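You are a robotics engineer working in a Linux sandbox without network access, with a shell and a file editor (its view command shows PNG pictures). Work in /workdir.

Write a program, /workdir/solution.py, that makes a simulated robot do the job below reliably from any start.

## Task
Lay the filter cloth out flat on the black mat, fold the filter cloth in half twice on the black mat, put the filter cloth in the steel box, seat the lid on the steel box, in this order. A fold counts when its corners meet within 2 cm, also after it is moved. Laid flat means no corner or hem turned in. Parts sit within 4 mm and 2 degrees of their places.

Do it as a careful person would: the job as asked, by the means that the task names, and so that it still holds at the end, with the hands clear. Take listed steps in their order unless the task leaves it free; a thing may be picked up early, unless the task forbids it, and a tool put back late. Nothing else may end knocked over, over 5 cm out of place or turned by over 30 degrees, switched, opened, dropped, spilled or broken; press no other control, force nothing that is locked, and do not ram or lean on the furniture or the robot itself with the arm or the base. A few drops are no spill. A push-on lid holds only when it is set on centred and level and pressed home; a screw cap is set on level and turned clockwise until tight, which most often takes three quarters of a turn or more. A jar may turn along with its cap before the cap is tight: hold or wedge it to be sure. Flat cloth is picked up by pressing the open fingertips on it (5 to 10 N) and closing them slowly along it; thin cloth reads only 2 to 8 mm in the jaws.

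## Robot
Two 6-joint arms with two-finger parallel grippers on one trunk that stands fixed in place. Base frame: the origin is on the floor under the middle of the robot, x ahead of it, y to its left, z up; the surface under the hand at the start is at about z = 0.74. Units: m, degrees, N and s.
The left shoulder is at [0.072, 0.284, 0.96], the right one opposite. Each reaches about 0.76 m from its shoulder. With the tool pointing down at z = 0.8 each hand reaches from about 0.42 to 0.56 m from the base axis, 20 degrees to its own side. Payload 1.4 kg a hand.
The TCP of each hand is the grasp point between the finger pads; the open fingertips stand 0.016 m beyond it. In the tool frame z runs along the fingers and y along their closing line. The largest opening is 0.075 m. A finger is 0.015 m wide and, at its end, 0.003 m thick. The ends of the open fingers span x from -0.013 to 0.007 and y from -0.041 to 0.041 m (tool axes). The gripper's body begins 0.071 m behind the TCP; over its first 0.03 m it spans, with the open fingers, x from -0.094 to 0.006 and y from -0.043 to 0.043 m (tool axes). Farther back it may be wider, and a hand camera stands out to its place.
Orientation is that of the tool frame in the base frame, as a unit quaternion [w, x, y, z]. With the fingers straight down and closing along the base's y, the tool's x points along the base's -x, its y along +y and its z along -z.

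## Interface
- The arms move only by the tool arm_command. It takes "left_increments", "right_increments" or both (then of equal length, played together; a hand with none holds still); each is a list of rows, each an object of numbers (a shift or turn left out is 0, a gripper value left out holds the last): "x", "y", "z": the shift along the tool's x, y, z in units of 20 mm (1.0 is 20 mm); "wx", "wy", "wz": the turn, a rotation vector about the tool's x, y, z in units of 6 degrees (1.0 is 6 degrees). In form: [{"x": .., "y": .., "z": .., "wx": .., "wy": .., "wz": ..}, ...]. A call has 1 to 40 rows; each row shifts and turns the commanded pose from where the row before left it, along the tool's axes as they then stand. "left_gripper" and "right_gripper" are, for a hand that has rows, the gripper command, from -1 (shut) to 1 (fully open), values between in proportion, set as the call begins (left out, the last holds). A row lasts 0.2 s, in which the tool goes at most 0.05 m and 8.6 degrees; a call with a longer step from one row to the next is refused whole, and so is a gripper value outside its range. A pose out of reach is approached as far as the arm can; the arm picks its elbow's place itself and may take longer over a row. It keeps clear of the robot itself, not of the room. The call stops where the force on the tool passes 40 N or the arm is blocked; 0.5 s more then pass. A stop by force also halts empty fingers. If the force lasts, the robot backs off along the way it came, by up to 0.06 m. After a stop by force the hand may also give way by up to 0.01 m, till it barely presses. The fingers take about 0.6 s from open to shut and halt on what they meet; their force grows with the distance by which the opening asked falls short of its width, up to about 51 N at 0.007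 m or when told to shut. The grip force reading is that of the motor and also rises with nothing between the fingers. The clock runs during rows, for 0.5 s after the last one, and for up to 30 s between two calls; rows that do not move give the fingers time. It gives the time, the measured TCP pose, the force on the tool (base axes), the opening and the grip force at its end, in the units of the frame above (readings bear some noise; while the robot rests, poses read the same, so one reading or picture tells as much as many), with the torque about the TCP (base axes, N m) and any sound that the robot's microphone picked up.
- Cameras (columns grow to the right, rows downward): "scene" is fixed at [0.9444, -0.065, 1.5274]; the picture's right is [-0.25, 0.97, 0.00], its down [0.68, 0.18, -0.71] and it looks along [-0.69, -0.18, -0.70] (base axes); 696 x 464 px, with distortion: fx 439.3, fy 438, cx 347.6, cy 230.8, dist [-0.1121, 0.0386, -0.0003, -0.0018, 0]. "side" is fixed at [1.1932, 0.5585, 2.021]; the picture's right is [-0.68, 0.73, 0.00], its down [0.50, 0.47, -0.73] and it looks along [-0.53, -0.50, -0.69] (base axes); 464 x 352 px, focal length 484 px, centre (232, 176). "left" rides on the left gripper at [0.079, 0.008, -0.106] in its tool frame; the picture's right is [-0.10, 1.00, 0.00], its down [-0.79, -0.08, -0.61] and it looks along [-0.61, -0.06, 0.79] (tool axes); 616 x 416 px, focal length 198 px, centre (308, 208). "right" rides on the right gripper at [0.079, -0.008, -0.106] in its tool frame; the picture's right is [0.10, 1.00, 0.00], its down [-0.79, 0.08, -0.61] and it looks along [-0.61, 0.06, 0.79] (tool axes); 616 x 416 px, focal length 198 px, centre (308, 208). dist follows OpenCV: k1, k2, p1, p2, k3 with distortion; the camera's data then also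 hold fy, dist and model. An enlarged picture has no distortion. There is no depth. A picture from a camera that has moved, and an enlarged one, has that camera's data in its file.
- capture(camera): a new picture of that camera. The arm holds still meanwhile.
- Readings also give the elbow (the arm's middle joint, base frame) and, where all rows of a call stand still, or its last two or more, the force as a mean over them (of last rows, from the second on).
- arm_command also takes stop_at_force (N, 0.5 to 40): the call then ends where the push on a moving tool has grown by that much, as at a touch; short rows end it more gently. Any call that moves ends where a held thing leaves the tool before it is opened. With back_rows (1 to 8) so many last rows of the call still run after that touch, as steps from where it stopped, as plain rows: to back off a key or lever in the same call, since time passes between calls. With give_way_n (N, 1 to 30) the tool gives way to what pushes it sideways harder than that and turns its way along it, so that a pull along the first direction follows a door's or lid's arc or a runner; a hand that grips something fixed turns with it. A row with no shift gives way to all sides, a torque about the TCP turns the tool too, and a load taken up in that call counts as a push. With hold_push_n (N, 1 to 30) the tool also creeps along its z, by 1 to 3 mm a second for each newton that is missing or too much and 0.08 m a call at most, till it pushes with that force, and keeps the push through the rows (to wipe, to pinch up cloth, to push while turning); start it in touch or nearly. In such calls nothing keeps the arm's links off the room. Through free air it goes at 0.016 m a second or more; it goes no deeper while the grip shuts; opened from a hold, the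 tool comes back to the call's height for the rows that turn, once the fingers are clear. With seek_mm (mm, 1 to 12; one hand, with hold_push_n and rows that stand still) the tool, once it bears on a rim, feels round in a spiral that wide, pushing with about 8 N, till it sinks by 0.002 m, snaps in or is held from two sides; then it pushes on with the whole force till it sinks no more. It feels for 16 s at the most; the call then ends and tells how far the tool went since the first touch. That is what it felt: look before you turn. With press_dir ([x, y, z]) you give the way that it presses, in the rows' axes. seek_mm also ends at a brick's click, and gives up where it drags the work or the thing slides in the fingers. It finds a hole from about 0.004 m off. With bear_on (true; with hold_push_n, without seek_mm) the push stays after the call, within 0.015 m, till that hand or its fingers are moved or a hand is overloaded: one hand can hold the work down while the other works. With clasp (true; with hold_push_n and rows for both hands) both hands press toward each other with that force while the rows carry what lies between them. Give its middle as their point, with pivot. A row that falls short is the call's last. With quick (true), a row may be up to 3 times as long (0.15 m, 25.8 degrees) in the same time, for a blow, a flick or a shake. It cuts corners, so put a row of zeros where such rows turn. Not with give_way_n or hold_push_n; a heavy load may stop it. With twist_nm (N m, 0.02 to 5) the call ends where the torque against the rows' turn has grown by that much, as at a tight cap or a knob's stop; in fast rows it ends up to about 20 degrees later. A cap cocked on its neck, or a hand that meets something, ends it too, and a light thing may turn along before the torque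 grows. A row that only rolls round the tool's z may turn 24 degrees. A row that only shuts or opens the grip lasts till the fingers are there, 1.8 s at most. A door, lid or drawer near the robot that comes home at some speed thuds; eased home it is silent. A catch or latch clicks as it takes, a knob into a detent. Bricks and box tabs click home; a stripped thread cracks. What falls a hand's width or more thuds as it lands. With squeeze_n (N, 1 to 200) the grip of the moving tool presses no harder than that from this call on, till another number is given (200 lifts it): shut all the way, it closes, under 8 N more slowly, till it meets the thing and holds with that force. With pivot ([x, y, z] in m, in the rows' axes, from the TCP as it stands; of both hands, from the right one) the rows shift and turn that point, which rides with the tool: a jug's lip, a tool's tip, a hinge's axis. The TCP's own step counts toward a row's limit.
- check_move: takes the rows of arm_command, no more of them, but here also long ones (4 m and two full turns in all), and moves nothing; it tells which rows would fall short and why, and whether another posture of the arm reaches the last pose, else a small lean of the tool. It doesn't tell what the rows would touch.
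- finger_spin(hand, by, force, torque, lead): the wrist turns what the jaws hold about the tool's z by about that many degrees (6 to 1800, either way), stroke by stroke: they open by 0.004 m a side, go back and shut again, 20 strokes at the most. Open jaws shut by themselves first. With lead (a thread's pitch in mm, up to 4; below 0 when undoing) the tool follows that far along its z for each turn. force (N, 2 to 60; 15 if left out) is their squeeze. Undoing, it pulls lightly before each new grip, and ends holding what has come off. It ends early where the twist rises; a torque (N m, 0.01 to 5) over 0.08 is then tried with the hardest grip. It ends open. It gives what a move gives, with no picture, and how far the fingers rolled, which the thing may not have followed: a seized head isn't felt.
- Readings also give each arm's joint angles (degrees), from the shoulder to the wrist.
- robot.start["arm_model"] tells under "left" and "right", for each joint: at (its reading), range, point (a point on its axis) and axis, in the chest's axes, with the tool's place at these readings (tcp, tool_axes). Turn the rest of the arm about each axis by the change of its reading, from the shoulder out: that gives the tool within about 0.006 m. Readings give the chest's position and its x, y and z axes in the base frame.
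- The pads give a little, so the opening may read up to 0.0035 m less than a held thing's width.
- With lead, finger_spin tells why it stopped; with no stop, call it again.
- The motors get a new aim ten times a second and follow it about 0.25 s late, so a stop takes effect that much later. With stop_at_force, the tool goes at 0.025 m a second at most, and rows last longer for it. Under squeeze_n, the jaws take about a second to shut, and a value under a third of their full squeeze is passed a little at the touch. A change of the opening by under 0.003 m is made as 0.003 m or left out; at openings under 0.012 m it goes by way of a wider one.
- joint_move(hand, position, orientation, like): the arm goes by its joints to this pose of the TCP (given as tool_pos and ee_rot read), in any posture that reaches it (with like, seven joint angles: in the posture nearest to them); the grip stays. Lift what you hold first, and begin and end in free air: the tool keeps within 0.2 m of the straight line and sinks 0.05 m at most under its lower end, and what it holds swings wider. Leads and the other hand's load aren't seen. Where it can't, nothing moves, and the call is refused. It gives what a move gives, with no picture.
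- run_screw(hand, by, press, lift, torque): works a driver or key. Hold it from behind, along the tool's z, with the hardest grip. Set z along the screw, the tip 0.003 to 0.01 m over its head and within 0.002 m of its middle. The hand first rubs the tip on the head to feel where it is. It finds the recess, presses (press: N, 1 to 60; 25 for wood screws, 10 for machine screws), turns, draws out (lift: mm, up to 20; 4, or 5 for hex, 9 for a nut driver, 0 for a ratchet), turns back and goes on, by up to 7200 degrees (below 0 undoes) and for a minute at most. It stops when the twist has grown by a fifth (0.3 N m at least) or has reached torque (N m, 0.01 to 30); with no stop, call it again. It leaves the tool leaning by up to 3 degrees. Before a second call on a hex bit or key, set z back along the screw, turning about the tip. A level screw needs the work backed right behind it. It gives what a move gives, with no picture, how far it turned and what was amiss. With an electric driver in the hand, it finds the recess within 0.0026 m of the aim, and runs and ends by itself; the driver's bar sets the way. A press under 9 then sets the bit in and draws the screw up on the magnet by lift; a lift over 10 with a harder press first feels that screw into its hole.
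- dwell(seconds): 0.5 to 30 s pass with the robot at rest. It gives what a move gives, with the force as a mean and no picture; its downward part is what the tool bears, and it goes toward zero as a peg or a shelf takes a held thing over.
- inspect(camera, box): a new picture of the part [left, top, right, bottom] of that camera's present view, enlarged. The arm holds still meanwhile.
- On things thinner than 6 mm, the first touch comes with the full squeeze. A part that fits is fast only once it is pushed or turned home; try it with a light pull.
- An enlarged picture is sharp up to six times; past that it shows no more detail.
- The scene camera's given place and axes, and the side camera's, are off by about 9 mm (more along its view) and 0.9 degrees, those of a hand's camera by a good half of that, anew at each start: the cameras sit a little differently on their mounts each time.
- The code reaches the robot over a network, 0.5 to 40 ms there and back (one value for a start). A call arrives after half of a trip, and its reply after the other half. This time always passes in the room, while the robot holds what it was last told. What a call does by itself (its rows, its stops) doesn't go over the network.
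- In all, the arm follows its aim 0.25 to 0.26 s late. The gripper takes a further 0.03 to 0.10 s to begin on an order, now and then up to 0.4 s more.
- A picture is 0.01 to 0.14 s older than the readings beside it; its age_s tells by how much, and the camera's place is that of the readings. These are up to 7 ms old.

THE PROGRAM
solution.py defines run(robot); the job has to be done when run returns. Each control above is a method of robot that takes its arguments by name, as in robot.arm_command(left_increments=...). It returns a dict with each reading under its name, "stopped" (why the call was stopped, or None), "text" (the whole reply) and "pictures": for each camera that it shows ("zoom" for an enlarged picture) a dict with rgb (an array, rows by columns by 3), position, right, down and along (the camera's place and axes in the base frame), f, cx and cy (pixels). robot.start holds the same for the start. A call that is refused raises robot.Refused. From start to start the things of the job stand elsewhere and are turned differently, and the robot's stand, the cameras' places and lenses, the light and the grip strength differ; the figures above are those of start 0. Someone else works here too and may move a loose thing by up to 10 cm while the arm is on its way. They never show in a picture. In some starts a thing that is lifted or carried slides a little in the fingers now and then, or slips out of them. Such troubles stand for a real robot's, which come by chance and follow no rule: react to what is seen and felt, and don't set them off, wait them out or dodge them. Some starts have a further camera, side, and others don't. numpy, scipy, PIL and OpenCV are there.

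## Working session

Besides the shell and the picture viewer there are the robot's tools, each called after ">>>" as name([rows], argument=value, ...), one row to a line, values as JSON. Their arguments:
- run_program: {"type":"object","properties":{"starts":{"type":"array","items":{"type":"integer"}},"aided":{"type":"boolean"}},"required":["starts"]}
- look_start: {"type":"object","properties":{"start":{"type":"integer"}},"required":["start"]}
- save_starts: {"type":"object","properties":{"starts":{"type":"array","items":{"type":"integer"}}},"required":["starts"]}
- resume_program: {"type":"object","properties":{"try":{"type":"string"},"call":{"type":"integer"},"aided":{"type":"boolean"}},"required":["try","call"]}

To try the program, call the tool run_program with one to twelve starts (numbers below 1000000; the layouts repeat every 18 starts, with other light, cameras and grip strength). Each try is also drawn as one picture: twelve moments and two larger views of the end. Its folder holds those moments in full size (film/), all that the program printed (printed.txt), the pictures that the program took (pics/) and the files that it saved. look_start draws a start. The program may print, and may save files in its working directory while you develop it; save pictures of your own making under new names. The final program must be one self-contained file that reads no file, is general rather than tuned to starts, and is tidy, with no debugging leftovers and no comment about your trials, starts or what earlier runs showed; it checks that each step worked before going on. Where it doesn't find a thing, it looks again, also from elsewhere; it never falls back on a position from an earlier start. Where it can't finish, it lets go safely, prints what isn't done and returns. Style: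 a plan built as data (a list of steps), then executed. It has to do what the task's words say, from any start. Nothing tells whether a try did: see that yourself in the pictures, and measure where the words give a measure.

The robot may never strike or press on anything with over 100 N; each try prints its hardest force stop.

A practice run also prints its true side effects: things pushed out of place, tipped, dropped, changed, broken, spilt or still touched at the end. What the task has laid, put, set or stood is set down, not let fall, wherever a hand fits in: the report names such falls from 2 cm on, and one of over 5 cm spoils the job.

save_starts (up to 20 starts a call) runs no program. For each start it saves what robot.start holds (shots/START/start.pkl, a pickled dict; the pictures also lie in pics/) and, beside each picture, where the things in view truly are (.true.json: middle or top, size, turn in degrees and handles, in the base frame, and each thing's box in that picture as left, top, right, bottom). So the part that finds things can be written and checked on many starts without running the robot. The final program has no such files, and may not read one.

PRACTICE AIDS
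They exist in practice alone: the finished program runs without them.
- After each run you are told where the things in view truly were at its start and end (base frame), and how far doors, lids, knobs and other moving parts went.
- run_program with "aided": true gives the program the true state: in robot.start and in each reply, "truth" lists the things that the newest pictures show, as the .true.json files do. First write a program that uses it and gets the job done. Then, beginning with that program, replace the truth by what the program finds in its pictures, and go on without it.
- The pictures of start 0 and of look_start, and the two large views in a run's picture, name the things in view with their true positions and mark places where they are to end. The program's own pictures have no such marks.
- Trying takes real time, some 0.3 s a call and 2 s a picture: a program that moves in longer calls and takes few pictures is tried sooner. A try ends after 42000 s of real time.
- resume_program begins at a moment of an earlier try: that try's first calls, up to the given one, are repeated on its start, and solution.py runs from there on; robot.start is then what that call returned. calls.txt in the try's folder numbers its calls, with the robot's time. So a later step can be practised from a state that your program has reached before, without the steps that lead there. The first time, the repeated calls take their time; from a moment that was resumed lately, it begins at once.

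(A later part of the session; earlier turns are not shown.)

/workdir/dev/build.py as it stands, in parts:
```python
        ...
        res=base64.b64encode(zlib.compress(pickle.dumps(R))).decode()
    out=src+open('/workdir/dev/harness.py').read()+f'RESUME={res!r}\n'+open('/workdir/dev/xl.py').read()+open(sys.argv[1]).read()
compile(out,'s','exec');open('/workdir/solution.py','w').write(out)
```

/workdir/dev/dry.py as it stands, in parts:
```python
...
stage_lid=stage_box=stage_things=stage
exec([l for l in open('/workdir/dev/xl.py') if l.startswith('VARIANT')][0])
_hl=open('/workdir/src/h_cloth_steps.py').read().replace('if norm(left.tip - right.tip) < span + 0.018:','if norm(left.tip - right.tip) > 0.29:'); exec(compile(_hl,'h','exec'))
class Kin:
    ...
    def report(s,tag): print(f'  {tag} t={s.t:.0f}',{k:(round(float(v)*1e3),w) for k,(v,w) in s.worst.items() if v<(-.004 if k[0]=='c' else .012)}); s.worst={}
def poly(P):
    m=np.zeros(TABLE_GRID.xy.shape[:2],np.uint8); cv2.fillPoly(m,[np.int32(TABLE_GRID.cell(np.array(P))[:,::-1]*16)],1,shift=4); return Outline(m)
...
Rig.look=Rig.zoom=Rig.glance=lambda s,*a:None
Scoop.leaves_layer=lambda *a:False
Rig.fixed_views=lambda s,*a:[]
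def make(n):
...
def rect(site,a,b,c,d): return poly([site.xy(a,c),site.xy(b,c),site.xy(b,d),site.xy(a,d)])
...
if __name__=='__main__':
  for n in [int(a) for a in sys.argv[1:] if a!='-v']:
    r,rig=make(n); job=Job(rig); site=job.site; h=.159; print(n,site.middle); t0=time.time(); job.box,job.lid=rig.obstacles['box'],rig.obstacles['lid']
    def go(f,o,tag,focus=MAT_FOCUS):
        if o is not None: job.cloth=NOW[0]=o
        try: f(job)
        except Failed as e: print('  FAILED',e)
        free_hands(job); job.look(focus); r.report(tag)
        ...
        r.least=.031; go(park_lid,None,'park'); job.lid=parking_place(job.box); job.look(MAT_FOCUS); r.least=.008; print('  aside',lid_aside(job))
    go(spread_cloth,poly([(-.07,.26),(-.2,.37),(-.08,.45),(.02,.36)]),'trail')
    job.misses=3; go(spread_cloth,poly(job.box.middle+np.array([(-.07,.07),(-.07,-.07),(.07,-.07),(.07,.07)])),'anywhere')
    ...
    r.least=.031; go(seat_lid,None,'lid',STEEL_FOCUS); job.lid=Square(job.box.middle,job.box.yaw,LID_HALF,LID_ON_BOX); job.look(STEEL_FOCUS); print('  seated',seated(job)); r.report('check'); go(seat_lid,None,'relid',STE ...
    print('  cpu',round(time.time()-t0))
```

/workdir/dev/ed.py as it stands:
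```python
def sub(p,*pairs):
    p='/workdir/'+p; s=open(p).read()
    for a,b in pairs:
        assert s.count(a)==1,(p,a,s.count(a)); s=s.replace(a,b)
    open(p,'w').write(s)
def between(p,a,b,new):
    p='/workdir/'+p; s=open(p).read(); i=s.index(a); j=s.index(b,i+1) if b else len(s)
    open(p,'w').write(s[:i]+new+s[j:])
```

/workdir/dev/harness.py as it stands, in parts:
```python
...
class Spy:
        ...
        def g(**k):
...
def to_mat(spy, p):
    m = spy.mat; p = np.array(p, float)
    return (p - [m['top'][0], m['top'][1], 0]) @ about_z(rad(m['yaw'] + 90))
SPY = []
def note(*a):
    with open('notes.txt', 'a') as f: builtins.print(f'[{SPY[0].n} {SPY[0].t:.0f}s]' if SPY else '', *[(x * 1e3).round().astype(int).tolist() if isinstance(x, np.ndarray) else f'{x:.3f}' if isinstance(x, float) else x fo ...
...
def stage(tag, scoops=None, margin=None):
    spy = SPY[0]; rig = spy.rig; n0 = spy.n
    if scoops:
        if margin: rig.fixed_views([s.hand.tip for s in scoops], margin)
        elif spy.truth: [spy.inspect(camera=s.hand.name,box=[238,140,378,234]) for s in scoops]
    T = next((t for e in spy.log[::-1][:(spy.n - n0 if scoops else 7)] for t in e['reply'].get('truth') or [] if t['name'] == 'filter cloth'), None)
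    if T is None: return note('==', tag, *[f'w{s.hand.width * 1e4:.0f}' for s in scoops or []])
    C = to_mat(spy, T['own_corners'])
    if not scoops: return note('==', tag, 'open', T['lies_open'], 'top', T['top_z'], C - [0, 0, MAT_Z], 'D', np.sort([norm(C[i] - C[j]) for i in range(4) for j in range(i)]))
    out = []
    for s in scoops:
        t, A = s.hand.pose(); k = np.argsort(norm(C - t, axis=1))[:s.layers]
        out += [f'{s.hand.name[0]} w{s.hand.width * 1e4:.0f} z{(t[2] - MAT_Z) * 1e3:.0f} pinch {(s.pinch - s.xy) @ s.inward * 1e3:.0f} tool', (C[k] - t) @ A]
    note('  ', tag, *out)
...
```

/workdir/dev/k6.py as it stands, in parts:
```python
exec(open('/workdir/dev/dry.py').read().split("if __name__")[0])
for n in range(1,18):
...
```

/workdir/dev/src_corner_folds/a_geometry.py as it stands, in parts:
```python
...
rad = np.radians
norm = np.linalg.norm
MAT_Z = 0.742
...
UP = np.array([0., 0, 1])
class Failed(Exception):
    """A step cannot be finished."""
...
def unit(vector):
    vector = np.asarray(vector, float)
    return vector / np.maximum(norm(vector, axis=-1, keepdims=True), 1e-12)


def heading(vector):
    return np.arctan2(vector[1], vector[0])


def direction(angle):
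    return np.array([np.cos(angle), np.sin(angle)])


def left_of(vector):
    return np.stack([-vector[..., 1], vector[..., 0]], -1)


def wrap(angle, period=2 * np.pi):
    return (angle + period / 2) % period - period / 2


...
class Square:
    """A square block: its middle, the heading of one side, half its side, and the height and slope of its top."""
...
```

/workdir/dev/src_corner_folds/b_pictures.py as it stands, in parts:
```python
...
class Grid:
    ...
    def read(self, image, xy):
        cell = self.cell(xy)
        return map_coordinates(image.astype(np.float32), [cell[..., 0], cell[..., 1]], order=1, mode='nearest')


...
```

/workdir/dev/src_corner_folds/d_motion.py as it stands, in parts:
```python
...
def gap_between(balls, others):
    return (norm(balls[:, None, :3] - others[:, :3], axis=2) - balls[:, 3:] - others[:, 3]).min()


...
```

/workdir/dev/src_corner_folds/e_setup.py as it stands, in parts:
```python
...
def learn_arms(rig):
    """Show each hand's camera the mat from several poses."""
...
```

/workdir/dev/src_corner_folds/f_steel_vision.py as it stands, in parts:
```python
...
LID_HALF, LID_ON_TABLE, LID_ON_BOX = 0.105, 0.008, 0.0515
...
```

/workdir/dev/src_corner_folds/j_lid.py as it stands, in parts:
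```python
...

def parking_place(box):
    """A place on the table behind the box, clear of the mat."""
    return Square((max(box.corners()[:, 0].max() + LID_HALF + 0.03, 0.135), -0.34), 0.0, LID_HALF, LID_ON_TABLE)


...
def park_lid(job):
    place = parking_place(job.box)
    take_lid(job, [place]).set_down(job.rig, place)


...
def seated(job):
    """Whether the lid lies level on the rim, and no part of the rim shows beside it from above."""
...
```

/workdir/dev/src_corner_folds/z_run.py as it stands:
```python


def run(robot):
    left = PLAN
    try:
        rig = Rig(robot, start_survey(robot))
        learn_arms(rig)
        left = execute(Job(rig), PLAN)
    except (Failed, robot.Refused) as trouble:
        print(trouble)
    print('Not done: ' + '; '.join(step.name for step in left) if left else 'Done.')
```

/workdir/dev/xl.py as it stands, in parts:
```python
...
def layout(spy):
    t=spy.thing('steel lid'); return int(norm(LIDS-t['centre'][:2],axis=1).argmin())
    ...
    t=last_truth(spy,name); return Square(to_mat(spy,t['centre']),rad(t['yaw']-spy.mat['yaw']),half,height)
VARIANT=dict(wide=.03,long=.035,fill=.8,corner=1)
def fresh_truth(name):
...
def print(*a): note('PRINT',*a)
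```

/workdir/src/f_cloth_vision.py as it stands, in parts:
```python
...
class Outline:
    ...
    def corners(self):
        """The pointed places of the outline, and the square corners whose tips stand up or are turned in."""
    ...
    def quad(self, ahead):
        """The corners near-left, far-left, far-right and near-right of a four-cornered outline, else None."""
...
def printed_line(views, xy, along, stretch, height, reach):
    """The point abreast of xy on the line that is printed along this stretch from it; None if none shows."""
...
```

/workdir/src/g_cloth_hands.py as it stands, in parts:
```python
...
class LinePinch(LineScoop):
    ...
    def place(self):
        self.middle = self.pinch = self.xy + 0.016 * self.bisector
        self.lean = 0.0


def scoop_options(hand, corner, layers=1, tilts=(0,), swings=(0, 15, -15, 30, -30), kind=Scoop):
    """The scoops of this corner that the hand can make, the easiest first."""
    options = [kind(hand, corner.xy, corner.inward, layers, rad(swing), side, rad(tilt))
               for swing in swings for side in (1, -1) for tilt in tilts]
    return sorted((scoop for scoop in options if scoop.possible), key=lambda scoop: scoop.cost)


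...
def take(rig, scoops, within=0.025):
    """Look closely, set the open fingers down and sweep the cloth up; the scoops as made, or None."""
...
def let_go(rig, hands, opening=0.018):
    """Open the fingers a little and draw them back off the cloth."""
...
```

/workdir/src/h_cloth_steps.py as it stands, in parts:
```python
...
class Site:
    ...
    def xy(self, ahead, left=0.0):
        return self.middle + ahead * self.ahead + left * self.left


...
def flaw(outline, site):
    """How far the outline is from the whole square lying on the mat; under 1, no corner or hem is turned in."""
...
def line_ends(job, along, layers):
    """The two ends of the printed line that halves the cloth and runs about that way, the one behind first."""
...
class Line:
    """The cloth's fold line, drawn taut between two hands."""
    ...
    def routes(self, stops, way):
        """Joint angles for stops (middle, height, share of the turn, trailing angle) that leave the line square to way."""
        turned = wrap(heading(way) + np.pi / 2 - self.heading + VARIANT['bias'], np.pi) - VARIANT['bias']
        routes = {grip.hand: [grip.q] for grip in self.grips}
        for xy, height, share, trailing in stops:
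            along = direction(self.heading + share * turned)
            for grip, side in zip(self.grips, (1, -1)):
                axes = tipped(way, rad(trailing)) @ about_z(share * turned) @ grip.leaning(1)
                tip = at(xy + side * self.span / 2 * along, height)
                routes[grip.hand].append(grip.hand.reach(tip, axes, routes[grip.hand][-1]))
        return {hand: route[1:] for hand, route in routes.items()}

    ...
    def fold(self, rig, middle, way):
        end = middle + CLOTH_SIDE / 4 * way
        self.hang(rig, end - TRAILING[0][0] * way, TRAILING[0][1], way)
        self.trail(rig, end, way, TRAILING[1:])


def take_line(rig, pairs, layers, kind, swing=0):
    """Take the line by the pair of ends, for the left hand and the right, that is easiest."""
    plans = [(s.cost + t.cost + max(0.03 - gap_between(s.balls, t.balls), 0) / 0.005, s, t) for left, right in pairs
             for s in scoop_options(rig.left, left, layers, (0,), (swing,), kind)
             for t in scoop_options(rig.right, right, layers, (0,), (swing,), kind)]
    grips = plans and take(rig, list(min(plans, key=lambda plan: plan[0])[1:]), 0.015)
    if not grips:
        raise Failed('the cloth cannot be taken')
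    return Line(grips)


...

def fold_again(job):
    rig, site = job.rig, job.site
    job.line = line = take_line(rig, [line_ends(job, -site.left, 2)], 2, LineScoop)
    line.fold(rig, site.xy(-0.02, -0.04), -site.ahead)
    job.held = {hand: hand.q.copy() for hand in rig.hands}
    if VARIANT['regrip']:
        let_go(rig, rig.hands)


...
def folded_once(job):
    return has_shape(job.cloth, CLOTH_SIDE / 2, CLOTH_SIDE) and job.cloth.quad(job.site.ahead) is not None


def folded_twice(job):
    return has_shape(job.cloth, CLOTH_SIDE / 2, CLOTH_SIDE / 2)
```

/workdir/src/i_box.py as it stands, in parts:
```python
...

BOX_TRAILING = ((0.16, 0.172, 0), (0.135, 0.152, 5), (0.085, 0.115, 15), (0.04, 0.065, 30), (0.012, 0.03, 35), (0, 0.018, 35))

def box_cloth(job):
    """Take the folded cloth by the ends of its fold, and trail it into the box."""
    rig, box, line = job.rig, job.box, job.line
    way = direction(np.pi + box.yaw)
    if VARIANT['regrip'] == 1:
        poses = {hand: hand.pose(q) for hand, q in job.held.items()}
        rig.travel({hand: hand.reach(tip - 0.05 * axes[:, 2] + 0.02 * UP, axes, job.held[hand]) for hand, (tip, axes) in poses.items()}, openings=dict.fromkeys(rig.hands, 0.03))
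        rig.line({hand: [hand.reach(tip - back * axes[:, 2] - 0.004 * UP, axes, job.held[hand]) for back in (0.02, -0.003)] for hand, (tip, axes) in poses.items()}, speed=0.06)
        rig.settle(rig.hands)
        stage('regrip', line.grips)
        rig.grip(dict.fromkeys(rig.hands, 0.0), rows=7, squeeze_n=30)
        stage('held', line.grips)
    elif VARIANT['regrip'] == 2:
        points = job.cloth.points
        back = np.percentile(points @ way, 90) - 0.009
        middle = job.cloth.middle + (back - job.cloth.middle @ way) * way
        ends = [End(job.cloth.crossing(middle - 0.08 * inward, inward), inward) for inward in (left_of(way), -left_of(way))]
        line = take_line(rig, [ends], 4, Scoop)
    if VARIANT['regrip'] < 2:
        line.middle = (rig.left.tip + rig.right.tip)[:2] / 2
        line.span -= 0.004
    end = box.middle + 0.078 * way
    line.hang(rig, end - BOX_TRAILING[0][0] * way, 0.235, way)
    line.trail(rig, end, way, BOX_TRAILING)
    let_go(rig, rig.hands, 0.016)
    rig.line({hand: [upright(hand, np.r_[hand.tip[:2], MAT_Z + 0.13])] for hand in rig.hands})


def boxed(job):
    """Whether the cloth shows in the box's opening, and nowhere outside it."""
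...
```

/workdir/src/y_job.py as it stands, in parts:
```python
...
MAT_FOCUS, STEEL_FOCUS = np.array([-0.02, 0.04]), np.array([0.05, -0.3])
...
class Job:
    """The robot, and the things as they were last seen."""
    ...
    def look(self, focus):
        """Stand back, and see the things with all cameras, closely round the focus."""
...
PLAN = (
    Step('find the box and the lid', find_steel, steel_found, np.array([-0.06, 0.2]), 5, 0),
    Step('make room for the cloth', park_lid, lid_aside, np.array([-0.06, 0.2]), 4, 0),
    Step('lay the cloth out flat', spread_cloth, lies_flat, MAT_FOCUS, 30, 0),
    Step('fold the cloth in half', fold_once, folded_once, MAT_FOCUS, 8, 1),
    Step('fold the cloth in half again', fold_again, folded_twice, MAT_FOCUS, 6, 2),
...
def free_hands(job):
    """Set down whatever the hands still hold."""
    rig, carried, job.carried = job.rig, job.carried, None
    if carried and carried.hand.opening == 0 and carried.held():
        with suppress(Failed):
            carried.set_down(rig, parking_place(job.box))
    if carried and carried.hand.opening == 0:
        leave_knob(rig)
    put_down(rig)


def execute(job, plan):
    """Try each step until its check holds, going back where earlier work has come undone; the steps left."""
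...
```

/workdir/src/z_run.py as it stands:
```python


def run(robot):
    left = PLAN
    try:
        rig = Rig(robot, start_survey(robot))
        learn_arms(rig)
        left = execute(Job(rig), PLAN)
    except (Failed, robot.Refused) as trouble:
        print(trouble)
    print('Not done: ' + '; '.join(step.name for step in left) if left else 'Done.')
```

```bash
cd /workdir; cat dev/ed.py; python3 - <<'E'
exec(open('/workdir/dev/ed.py').read())
sub('/workdir/src/j_lid.py',
("""def parking_place(box):
    \"\"\"A place on the table behind the box, clear of the mat.\"\"\"
    return Square((max(box.corners()[:, 0].max() + LID_HALF + 0.03, 0.135), -0.34), 0.0, LID_HALF, LID_ON_TABLE)
""","""def parking_place(job):
    \"\"\"A place on the table behind the box, clear of the mat.\"\"\"
    behind = max(job.box.corners()[:, 0].max() + LID_HALF + 0.03, np.clip(job.lid.middle[0], 0.135, 0.18))
    return Square((behind, -0.34), 0.0, LID_HALF, LID_ON_TABLE)
"""),("place = parking_place(job.box)","place = parking_place(job)"))
sub('/workdir/src/y_job.py',("parking_place(job.box)","parking_place(job)"))
sub('/workdir/src/h_cloth_steps.py',("wrap(heading(way) + np.pi / 2 - self.heading + VARIANT['bias'], np.pi) - VARIANT['bias']","wrap(heading(way) + np.pi / 2 - self.heading, np.pi)"))
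sub('/workdir/dev/xl.py',("corner=1)","first='pinch',regrip=1)"))
sub('/workdir/dev/dry.py',("Scoop.leaves_layer=lambda *a:False\n","def printed_line(views,xy,*a): return xy\n"),("parking_place(job.box)","parking_place(job)"))
s=open('/workdir/dev/dry.py').read()
a=s.index("    go(spread_cloth,poly([(-.07,.26)"); b=s.index("    print('  cpu'")
s=s[:a]+'''    if '-s' in sys.argv:
      go(spread_cloth,poly([(-.07,.26),(-.2,.37),(-.08,.45),(.02,.36)]),'trail')
      job.misses=3; go(spread_cloth,poly(job.box.middle+np.array([(-.07,.07),(-.07,-.07),(.07,-.07),(.07,.07)])),'anywhere')
      for tag,o in (('tri',poly([(-.13,.28),(-.13,-.15),(.09,.07)])),('sq',rect(site,-h,h,-h,h))): go(spread_cloth,o,tag)
    def laid(end,way,long):
        l=left_of(way)*long/2; return poly([end+l,end-l,end-l-way*h,end+l-way*h])
    _t=Line.trail
    def trail(s,rig,end,way,path):
        _t(s,rig,end,way,path); LAID[:]=[end,way]
        print('     lay way',round(np.degrees(heading(way))),'end',end,'tilts',[round(np.degrees(g.tilt)) for g in s.grips],'face',[round(np.degrees(g.facing)) for g in s.grips],'q',*[np.degrees(g.hand.q).round() for g in s.grips])
    Line.trail=trail; LAID=[]
    for VARIANT['first'],VARIANT['regrip'] in (('pinch',1),('scoop',2)):
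        go(fold_once,rect(site,-h,h,-h,h),'fold1 '+VARIANT['first']); go(fold_again,laid(*LAID,2*h),'fold2')
        go(box_cloth,laid(*LAID,h),'box',STEEL_FOCUS)
    Line.trail=_t
    if '-l' in sys.argv:
      r.least=.031; go(seat_lid,None,'lid',STEEL_FOCUS); job.lid=Square(job.box.middle,job.box.yaw,LID_HALF,LID_ON_BOX); job.look(STEEL_FOCUS); print('  seated',seated(job)); r.report('check'); go(seat_lid,None,'relid',STEEL_FOCUS)
'''+s[b:]
s=s.replace("if a!='-v']","if a[0]!='-']")
open('/workdir/dev/dry.py','w').write(s)
E
python3 dev/dry.py 1 3 12
```

```text
def sub(p,*pairs):
    p='/workdir/'+p; s=open(p).read()
    for a,b in pairs:
        assert s.count(a)==1,(p,a,s.count(a)); s=s.replace(a,b)
    open(p,'w').write(s)
def between(p,a,b,new):
    p='/workdir/'+p; s=open(p).read(); i=s.index(a); j=s.index(b,i+1) if b else len(s)
    open(p,'w').write(s[:i]+new+s[j:])
1 [0.034 0.025]
  start t=3 {}
  trail t=33 {}
  anywhere t=61 {}
  tri t=91 {}
  sq t=123 {}
  flaw 0.07362130369456238Traceback (most recent call last):
  File "<stdin>", line 2, in <module>
  File "<string>", line 2, in sub
FileNotFoundError: [Errno 2] No such file or directory: '/workdir//workdir/src/j_lid.py'
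Traceback (most recent call last):
  File "/workdir/dev/dry.py", line 73, in <module>
    go(fold_far_to_near,o,'fold1'); go(fold_sideways,rect(site,-h,0,-h,h),'fold2')
       ^^^^^^^^^^^^^^^^
NameError: name 'fold_far_to_near' is not defined
```

```bash
cd /workdir; python3 - <<'E'
exec(open('/workdir/dev/ed.py').read())
sub('src/j_lid.py',
("""def parking_place(box):
    \"\"\"A place on the table behind the box, clear of the mat.\"\"\"
    return Square((max(box.corners()[:, 0].max() + LID_HALF + 0.03, 0.135), -0.34), 0.0, LID_HALF, LID_ON_TABLE)
""","""def parking_place(job):
    \"\"\"A place on the table behind the box, clear of the mat.\"\"\"
    behind = max(job.box.corners()[:, 0].max() + LID_HALF + 0.03, np.clip(job.lid.middle[0], 0.135, 0.18))
    return Square((behind, -0.34), 0.0, LID_HALF, LID_ON_TABLE)
"""),("place = parking_place(job.box)","place = parking_place(job)"))
sub('src/y_job.py',("parking_place(job.box)","parking_place(job)"))
sub('src/h_cloth_steps.py',("wrap(heading(way) + np.pi / 2 - self.heading + VARIANT['bias'], np.pi) - VARIANT['bias']","wrap(heading(way) + np.pi / 2 - self.heading, np.pi)"))
sub('dev/xl.py',("corner=1)","first='pinch',regrip=1)"))
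sub('dev/dry.py',("Scoop.leaves_layer=lambda *a:False\n","def printed_line(views,xy,*a): return xy\n"),("parking_place(job.box)","parking_place(job)"))
s=open('/workdir/dev/dry.py').read()
a=s.index("    go(spread_cloth,poly([(-.07,.26)"); b=s.index("    print('  cpu'")
s=s[:a]+'''    if '-s' in sys.argv:
      go(spread_cloth,poly([(-.07,.26),(-.2,.37),(-.08,.45),(.02,.36)]),'trail')
      job.misses=3; go(spread_cloth,poly(job.box.middle+np.array([(-.07,.07),(-.07,-.07),(.07,-.07),(.07,.07)])),'anywhere')
      for tag,o in (('tri',poly([(-.13,.28),(-.13,-.15),(.09,.07)])),('sq',rect(site,-h,h,-h,h))): go(spread_cloth,o,tag)
    def laid(end,way,long):
        l=left_of(way)*long/2; return poly([end+l,end-l,end-l-way*h,end+l-way*h])
    _t=Line.trail
    def trail(s,rig,end,way,path):
        _t(s,rig,end,way,path); LAID[:]=[end,way]
        print('     lay way',round(np.degrees(heading(way))),'end',end,'tilts',[round(np.degrees(g.tilt)) for g in s.grips],'face',[round(np.degrees(g.facing)) for g in s.grips],'q',*[np.degrees(g.hand.q).round() for g in s.grips])
    Line.trail=trail; LAID=[]
    for VARIANT['first'],VARIANT['regrip'] in (('pinch',1),('scoop',2)):
        go(fold_once,rect(site,-h,h,-h,h),'fold1 '+VARIANT['first']); go(fold_again,laid(*LAID,2*h),'fold2')
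        go(box_cloth,laid(*LAID,h),'box',STEEL_FOCUS)
    Line.trail=_t
    if '-l' in sys.argv:
      r.least=.031; go(seat_lid,None,'lid',STEEL_FOCUS); job.lid=Square(job.box.middle,job.box.yaw,LID_HALF,LID_ON_BOX); job.look(STEEL_FOCUS); print('  seated',seated(job)); r.report('check'); go(seat_lid,None,'relid',STEEL_FOCUS)
'''+s[b:]
s=s.replace("if a!='-v']","if a[0]!='-']")
open('/workdir/dev/dry.py','w').write(s)
E
python3 dev/dry.py 1 3 12
```

```text
1 [0.034 0.025]
  start t=3 {}
     lay way -90 end [ 0.034 -0.074] tilts [0, 28] face [0, 0] q [-62.  77.  28.  76.  21.  78.] [  1.  63.  81.  -6.  48. -18.]
  fold1 pinch t=38 {'arms': (-19, 'travel/take [ 27.  68.  31.  53. -14. -24.]')}
     lay way -180 end [-0.066 -0.015] tilts [0, 0] face [0, 0] q [-55.  34. 127. -23.  28.  39.] [ 30.  22. 158. -48. -10. -20.]
  fold2 t=64 {'crowdr': (-4, 'let_go/fold_again 7 [ 28.   8. 160. -32.  -5. -17.]')}
     lay way 180 end [-0.178 -0.317] tilts [0, 0] face [0, 0] q [-70.  79.  28.  50.   3. 111.] [-44.  15. 139.  21.  17.  48.]
  box t=92 {'crowdl': (-16, 'let_go/box_cloth 35 [-71.  79.  28.  51.   6. 111.]'), 'box': (-3, 'let_go/box_cloth [19, 20] [-44.  15. 138.  23.  17.  48.]')}
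     lay way -120 end [-0.006 -0.064] tilts [0, 0] face [0, 0] q [-65.  59.  67.  68.  32. 111.] [-1. 53. 85. 26. 46. 59.]
  fold1 scoop t=119 {'crowdl': (-4, 'let_go/fold_once 7 [-64.  57.  60.  77.  25. 109.]')}
     lay way -180 end [-0.066 -0.015] tilts [10, 0] face [-30, -30] q [-56.  35. 126. -21.  29.  36.] [ 30.  23. 158. -49. -10. -24.]
  fold2 t=146 {'crowdr': (-4, 'let_go/fold_again 7 [ 27.   8. 158. -29.  -3. -21.]')}
     lay way 180 end [-0.178 -0.317] tilts [0, 0] face [0, 0] q [-70.  79.  28.  47.   3. 111.] [-45.  19. 134.  29.  21.  55.]
  box t=176 {'crowdl': (-16, 'let_go/box_cloth 35 [-71.  79.  28.  47.   6. 111.]'), 'box': (-3, 'let_go/box_cloth [19, 20] [-45.  19. 134.  30.  21.  55.]')}
  cpu 12
3 [-0.041  0.025]
  start t=3 {}
    knob tilt 44
  park t=28 {'crowdr': (-10, 'leave_knob/set_down 34 [-11.  77.  37.  27.  11.  19.]'), 'box': (3, 'leave_knob/set_down [21, 18] [-11.  77.  37.  27.  11.  19.]')}
  aside True
     lay way -90 end [-0.041 -0.074] tilts [0, 34] face [0, 0] q [-61.  77.  28.  72.  25.  76.] [  1.  65.  76.  -7.  45. -22.]
  fold1 pinch t=64 {'arms': (-32, 'travel/take [ 27.  70.  28.  49. -15. -22.]')}
     lay way -180 end [-0.141 -0.015] tilts [6, 0] face [0, 0] q [-52.  36. 123. -21.  26.  35.] [ 27.  25. 153. -45.  -8. -20.]
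  fold2 t=90 {}
     lay way 180 end [-0.178 -0.317] tilts [6, 0] face [0, 0] q [-66.  81.  28.  27.  13.  29.] [-32.  27. 120.  24.  15.  34.]
  box t=118 {'crowdl': (-15, 'let_go/box_cloth 35 [-66.  81.  28.  28.  11.  24.]'), 'box': (-7, 'let_go/box_cloth [20, 20] [-32.  26. 120.  25.  15.  34.]')}
     lay way -120 end [-0.081 -0.064] tilts [0, 0] face [0, 0] q [-66.  58.  72.  60.  43. 111.] [ 2. 60. 65. 41. 36. 49.]
  fold1 scoop t=145 {'crowdr': (-10, 'lead/trail 34 [ 4. 71. 44. 58. 35. 54.]'), 'box': (3, 'lead/trail [18, 18] [ 4. 71. 44. 58. 35. 54.]')}
     lay way -180 end [-0.141 -0.015] tilts [16, 0] face [-30, -30] q [-53.  37. 122. -20.  27.  31.] [ 27.  25. 154. -47.  -8. -24.]
  fold2 t=172 {}
     lay way 180 end [-0.178 -0.317] tilts [0, 0] face [0, 0] q [-65.  82.  28.  25.   8.  39.] [-33.  31. 115.  31.  21.  42.]
  box t=202 {'crowdl': (-16, 'let_go/box_cloth 35 [-65.  82.  28.  26.   8.  35.]'), 'box': (-6, 'let_go/box_cloth [20, 20] [-33.  31. 115.  32.  21.  42.]')}
  cpu 12
12 [-0.016  0.025]
  start t=3 {}
     lay way 90 end [-0.016  0.085] tilts [34, 0] face [0, 0] q [-11.  62.  84. -17. -38.  30.] [ 59.  73.  39.  82. -25. -76.]
  fold1 pinch t=39 {'arms': (-23, 'travel/take [ 45.  40.  81.  60.  -0. -45.]')}
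     lay way -180 end [-0.115 -0.015] tilts [0, 0] face [0, 0] q [-50.  30. 138. -31.  24.  34.] [ 40.  25. 151. -41. -17. -27.]
  fold2 t=67 {'crowdr': (-9, 'travel/_look 7 [ 46. -22. 163. -17. -15.   4.]')}
     lay way 180 end [-0.178 -0.317] tilts [0, 0] face [0, 0] q [-67.  78.  28.  47.   8.  31.] [-29.  17. 136.  20.  18.  45.]
  box t=92 {'crowdl': (-7, 'let_go/box_cloth 35 [-67.  78.  28.  48.   7.  31.]'), 'crowdr': (-4, 'lead/trail 7 [-37.  16. 139.  17.  31.  49.]'), 'box': (-1, 'let_go/box_cloth [20, 20] [-30.  15. 136.  23.  18.  46.]')}
     lay way -120 end [-0.056 -0.064] tilts [0, 0] face [0, 0] q [-63.  49.  87.  57.  35. 111.] [ 4. 59. 71. 39. 47. 66.]
  fold1 scoop t=119 {'crowdr': (-6, 'let_go/fold_once 34 [ 3. 59. 71. 41. 47. 67.]'), 'box': (7, 'let_go/fold_once [18, 18] [ 3. 59. 71. 41. 47. 67.]')}
     lay way -180 end [-0.115 -0.015] tilts [6, 0] face [-30, -30] q [-50.  30. 137. -30.  25.  32.] [ 40.  25. 151. -42. -17. -29.]
  fold2 t=146 {'crowdr': (-4, 'let_go/fold_again 7 [ 38.  12. 152. -25. -11. -28.]')}
     lay way 180 end [-0.178 -0.317] tilts [0, 0] face [0, 0] q [-66.  77.  30.  43.   2.  36.] [-31.  21. 132.  26.  23.  44.]
  box t=175 {'crowdl': (-13, 'let_go/box_cloth 35 [-66.  76.  34.  43.   2.  36.]'), 'crowdr': (-4, 'lead/trail 7 [-36.  19. 135.  23.  32.  49.]'), 'box': (-1, 'let_go/box_cloth [20, 20] [-32.  20. 131.  29.  23.  44.]')}
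  cpu 13
```

```bash
cd /workdir; python3 - <<'E'
exec(open('/workdir/dev/ed.py').read())
between('src/h_cloth_steps.py','def take_line(','def fold_again(','''def take_line(rig, ends, layers, kind, swing=0, facing=0.0):
    """Take the line by these ends, with the left hand and the right."""
    plans = [(s.cost + t.cost + max(0.03 - gap_between(s.balls, t.balls), 0) / 0.005
              + wrap(s.facing - facing) ** 2 + wrap(t.facing - facing) ** 2, s, t)
             for s in scoop_options(rig.left, ends[0], layers, (0,), (swing,), kind)
             for t in scoop_options(rig.right, ends[1], layers, (0,), (swing,), kind)]
    grips = plans and take(rig, list(min(plans, key=lambda plan: plan[0])[1:]), 0.015)
    if not grips:
        raise Failed('the cloth cannot be taken')
    return Line(grips)


def fold_once(job):
    rig, site = job.rig, job.site
    ends = line_ends(job, -site.left, 1)
    if VARIANT['first'] == 'pinch':
        line = take_line(rig, ends, 1, LinePinch, 90, -np.pi / 2)
    else:
        line = take_line(rig, ends, 1, LineScoop)
    line.fold(rig, np.maximum(site.xy(-0.02, 0.01), -0.025), direction(rad(-123)))
    let_go(rig, rig.hands)


''')
sub('src/h_cloth_steps.py',("take_line(rig, [line_ends(job, -site.left, 2)], 2, LineScoop)","take_line(rig, line_ends(job, direction(rad(-110)), 2), 2, LineScoop)"))
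sub('src/i_box.py',("take_line(rig, [ends], 4, Scoop)","take_line(rig, ends, 4, Scoop)"),
 ("((0.16, 0.172, 0), (0.135, 0.152, 5), (0.085, 0.115, 15), (0.04, 0.065, 30), (0.012, 0.03, 35), (0, 0.018, 35))","((0.145, 0.172, 0), (0.115, 0.15, 5), (0.065, 0.112, 15), (0.02, 0.065, 25), (0.003, 0.03, 25), (0, 0.018, 20))"),
 ("0.078 * way","0.075 * way"))
sub('src/g_cloth_hands.py',("""        self.middle = self.pinch = self.xy + 0.016 * self.bisector
        self.lean = 0.0""","""        self.middle = self.pinch = self.xy + 0.016 * self.bisector
        self.lean, self.opening = 0.0, 0.03"""))
sub('dev/harness.py',("""    out = []
""","""    if margin and isinstance(scoops[0], (LineScoop,)) or tag in ('hanging', 'regrip') or margin:
        a, b = [s.hand.tip for s in scoops]; u = unit(np.r_[(a - b)[:2], 0]); F = np.array([np.cross(u, UP), u, UP]).T; m = (a + b) / 2
        L = (C - [m[0], m[1], MAT_Z]) @ F
        return note('  ', tag, 'tips z', np.array([a[2], b[2]]) - MAT_Z, 'span', norm(a - b), 'w', [round(s.hand.width * 1e4) for s in scoops], 'corners(fwd,left,z)', L[np.lexsort((L[:, 0], L[:, 1] < 0))], 'D', np.sort([norm(C[i] - C[j]) for i in range(4) for j in range(i)]))
    out = []
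"""))
sub('dev/harness.py',("if margin and isinstance(scoops[0], (LineScoop,)) or tag in ('hanging', 'regrip') or margin:","if margin:"))
E
cat > dev/x13.py <<'E'
def flat_truth(job):
    t=fresh_truth('filter cloth'); C=to_mat(SPY[0],t['own_corners']); D=np.sort([norm(C[i]-C[j]) for i in range(4) for j in range(i)])
    note('flaw',float(flaw(job.cloth,job.site)))
    return t['lies_open']>=.97 and D[0]>.3 and job.cloth.quad(job.site.ahead) is not None
def attempt(job,name,act,focus,look=True):
    note('####',name,1); ok=True
    try: act(job)
    except (Failed,job.rig.robot.Refused) as e: print(f'{name}: {e}'); ok=False
    if look or not ok: free_hands(job); job.look(focus)
    return ok
def experiment(spy,rig,resumed):
    global TIME_LIMIT
    TIME_LIMIT=215
    n=layout(spy); k=[1,2,4,5,7,8,10,12,13,14,15,17,3,6,9,11,16,0].index(n)
    VARIANT.update(first=('scoop','pinch')[k%2],regrip=(1,1,0,2,1,0)[k//2%6]); note(n,VARIANT)
    learn_arms(rig); job=Job(rig)
    if execute(job,PLAN[:2]+(PLAN[2]._replace(check=flat_truth),)): return
    if not attempt(job,'fold the cloth in half',fold_once,MAT_FOCUS): return
    note('folded_once',folded_once(job))
    if not attempt(job,'fold the cloth in half again',fold_again,MAT_FOCUS,VARIANT['regrip']): return
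    if VARIANT['regrip']: note('folded_twice',folded_twice(job))
    attempt(job,'put the cloth in the box',box_cloth,STEEL_FOCUS); note('boxed',boxed(job))
E
python3 dev/dry.py 1 3 12 13 2>&1 | cut -c1-330
```

```text
1 [0.034 0.025]
  start t=3 {}
     lay way -123 end [-0.029 -0.032] tilts [0, 0] face [-90, -90] q [-63.  70.  51.  82.  18.  28.] [ -4.  52.  99.  -1.  42. -39.]
  fold1 pinch t=32 {}
     lay way -180 end [-0.066 -0.015] tilts [4, 0] face [-33, -33] q [-55.  35. 127. -22.  28.  37.] [ 30.  23. 158. -48. -10. -22.]
  fold2 t=59 {'crowdr': (-4, 'let_go/fold_again 7 [ 28.   9. 159. -32.  -5. -20.]')}
     lay way 180 end [-0.175 -0.317] tilts [4, 0] face [-33, -33] q [-70.  79.  28.  50.   3. 111.] [-45.  14. 140.  18.  18.  45.]
  box t=87 {'crowdl': (-17, 'let_go/box_cloth 35 [-71.  79.  28.  51.   6. 111.]'), 'box': (-5, 'let_go/box_cloth [20, 20] [-45.  13. 140.  19.  18.  45.]')}
     lay way -123 end [-0.029 -0.032] tilts [0, 0] face [0, 0] q [-61.  53.  78.  66.  24. 111.] [ 3. 48. 92. 24. 41. 57.]
  fold1 scoop t=114 {'crowdr': (-5, 'let_go/fold_once 34 [ 3. 48. 92. 26. 41. 58.]'), 'box': (8, 'let_go/fold_once [18, 18] [ 3. 48. 92. 26. 41. 58.]')}
     lay way -180 end [-0.066 -0.015] tilts [4, 0] face [-33, -33] q [-55.  35. 127. -22.  28.  37.] [ 30.  23. 158. -48. -10. -22.]
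  fold2 t=140 {'crowdr': (-4, 'let_go/fold_again 7 [ 28.   9. 159. -32.  -5. -20.]')}
     lay way 180 end [-0.175 -0.317] tilts [0, 0] face [0, 0] q [-70.  80.  28.  46.   2. 110.] [-46.  19. 134.  28.  23.  51.]
  box t=170 {'crowdl': (-16, 'let_go/box_cloth 35 [-71.  80.  28.  47.   5. 111.]'), 'box': (-3, 'let_go/box_cloth [19, 20] [-46.  19. 134.  28.  23.  51.]')}
  cpu 11
3 [-0.041  0.025]
  start t=3 {}
    knob tilt 44
  park t=28 {'crowdr': (-10, 'leave_knob/set_down 34 [-11.  77.  37.  27.  11.  19.]'), 'box': (3, 'leave_knob/set_down [21, 18] [-11.  77.  37.  27.  11.  19.]')}
  aside True
     lay way -123 end [-0.068 -0.032] tilts [0, 0] face [-90, -90] q [-64.  75.  45.  82.  40.  37.] [ -3.  64.  72.  18.  41. -38.]
  fold1 pinch t=58 {}
     lay way -180 end [-0.141 -0.015] tilts [16, 0] face [-33, -33] q [-53.  37. 122. -20.  27.  32.] [ 27.  25. 154. -47.  -8. -23.]
  fold2 t=84 {}
     lay way 180 end [-0.175 -0.317] tilts [16, 0] face [-33, -33] q [-66.  81.  28.  26.  11.  19.] [-32.  26. 122.  20.  14.  28.]
  box t=112 {'crowdl': (-14, 'let_go/box_cloth 35 [-66.  81.  28.  26.   9.  15.]'), 'crowdr': (-4, 'travel/box_cloth 7 [ 28. -12. 156.  -8.  -6. -20.]'), 'box': (-4, 'let_go/box_cloth [20, 20] [-33.  25. 122.  21.  14.  28.]')}
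     lay way -123 end [-0.068 -0.032] tilts [0, 0] face [0, 0] q [-63.  53.  83.  54.  46. 111.] [ 6. 65. 54. 48. 30. 47.]
  fold1 scoop t=139 {'box': (10, 'lead/trail [18, 18] [ 7. 72. 39. 58. 35. 51.]')}
     lay way -180 end [-0.141 -0.015] tilts [16, 0] face [-33, -33] q [-53.  37. 122. -20.  27.  32.] [ 27.  25. 154. -47.  -8. -23.]
  fold2 t=166 {}
     lay way 180 end [-0.175 -0.317] tilts [0, 0] face [0, 0] q [-65.  82.  28.  24.  11.  43.] [-34.  31. 115.  30.  22.  38.]
  box t=196 {'crowdl': (-15, 'let_go/box_cloth 35 [-65.  82.  28.  24.  10.  39.]'), 'box': (-4, 'let_go/box_cloth [20, 20] [-34.  30. 115.  32.  22.  39.]')}
  cpu 12
12 [-0.016  0.025]
  start t=3 {}
     lay way -123 end [-0.068 -0.032] tilts [0, 0] face [-90, -90] q [-59.  68.  60.  82.  22.  32.] [  3.  54.  94.   1.  38. -42.]
  fold1 pinch t=36 {'crowdr': (-7, 'let_go/fold_once 32 [  2.  53.  95.   1.  38. -41.]'), 'box': (6, 'let_go/fold_once [13, 16] [  2.  53.  95.   1.  38. -41.]')}
     lay way -180 end [-0.115 -0.015] tilts [2, 0] face [-33, -33] q [-50.  30. 137. -30.  24.  29.] [ 39.  25. 152. -43. -17. -32.]
  fold2 t=63 {'crowdr': (-4, 'let_go/fold_again 7 [ 37.  12. 152. -25. -10. -30.]')}
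     lay way 180 end [-0.175 -0.317] tilts [2, 0] face [-33, -33] q [-68.  78.  28.  46.  10.  28.] [-26.  18. 134.  20.   9.  24.]
  box t=89 {'crowdl': (-9, 'let_go/box_cloth 35 [-68.  77.  30.  46.   9.  27.]'), 'box': (-1, 'let_go/box_cloth [20, 20] [-27.  16. 134.  22.   9.  24.]')}
     lay way -123 end [-0.068 -0.032] tilts [0, 0] face [0, 0] q [-60.  43.  98.  53.  32. 111.] [12. 53. 80. 30. 29. 37.]
  fold1 scoop t=116 {'box': (10, 'lead/trail [18, 18] [13. 53. 78. 30. 30. 40.]')}
     lay way -180 end [-0.115 -0.015] tilts [2, 0] face [-33, -33] q [-50.  30. 137. -30.  24.  29.] [ 39.  25. 152. -43. -17. -32.]
  fold2 t=142 {'crowdr': (-4, 'let_go/fold_again 7 [ 37.  12. 152. -25. -10. -30.]')}
     lay way 180 end [-0.175 -0.317] tilts [0, 0] face [0, 0] q [-66.  78.  28.  44.   4.  37.] [-30.  22. 130.  27.  21.  37.]
  box t=172 {'crowdl': (-8, 'let_go/box_cloth 35 [-66.  77.  30.  44.   4.  37.]'), 'box': (3, 'let_go/box_cloth [20, 20] [-31.  21. 129.  29.  21.  38.]')}
  cpu 13
13 [-0.016  0.025]
  start t=3 {}
     lay way -123 end [-0.068 -0.032] tilts [0, 0] face [-90, -90] q [-59.  68.  60.  82.  22.  32.] [  3.  54.  94.   1.  38. -42.]
  fold1 pinch t=36 {'crowdr': (-7, 'let_go/fold_once 32 [  2.  53.  95.   1.  38. -41.]'), 'box': (6, 'let_go/fold_once [13, 16] [  2.  53.  95.   1.  38. -41.]')}
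     lay way -180 end [-0.116 -0.015] tilts [2, 0] face [-33, -33] q [-50.  30. 137. -30.  24.  29.] [ 39.  25. 152. -43. -17. -32.]
  fold2 t=63 {'crowdr': (-4, 'let_go/fold_again 7 [ 37.  12. 152. -24. -10. -30.]')}
     lay way 180 end [-0.175 -0.317] tilts [2, 0] face [-33, -33] q [-68.  78.  28.  46.   9.  26.] [-26.  18. 134.  20.   9.  24.]
  box t=89 {'crowdl': (-10, 'let_go/box_cloth 35 [-68.  76.  31.  46.   9.  26.]'), 'box': (-2, 'let_go/box_cloth [20, 20] [-27.  16. 134.  22.   9.  24.]')}
     lay way -123 end [-0.068 -0.032] tilts [0, 0] face [0, 0] q [-60.  43.  98.  53.  32. 111.] [12. 53. 79. 30. 29. 37.]
  fold1 scoop t=116 {'box': (10, 'lead/trail [18, 18] [13. 53. 77. 31. 30. 40.]')}
     lay way -180 end [-0.116 -0.015] tilts [2, 0] face [-33, -33] q [-50.  30. 137. -30.  24.  29.] [ 39.  25. 152. -43. -17. -32.]
  fold2 t=142 {'crowdr': (-4, 'let_go/fold_again 7 [ 37.  12. 152. -24. -10. -30.]')}
     lay way 180 end [-0.175 -0.317] tilts [0, 0] face [0, 0] q [-66.  78.  28.  44.   5.  38.] [-30.  22. 130.  27.  21.  37.]
  box t=172 {'crowdl': (-6, 'let_go/box_cloth 35 [-66.  78.  28.  45.   4.  37.]'), 'box': (4, 'let_go/box_cloth [20, 20] [-31.  21. 129.  29.  21.  38.]')}
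  cpu 12
```

```bash
cd /workdir; python3 dev/build.py dev/x13.py
```

```text
(no output)
```

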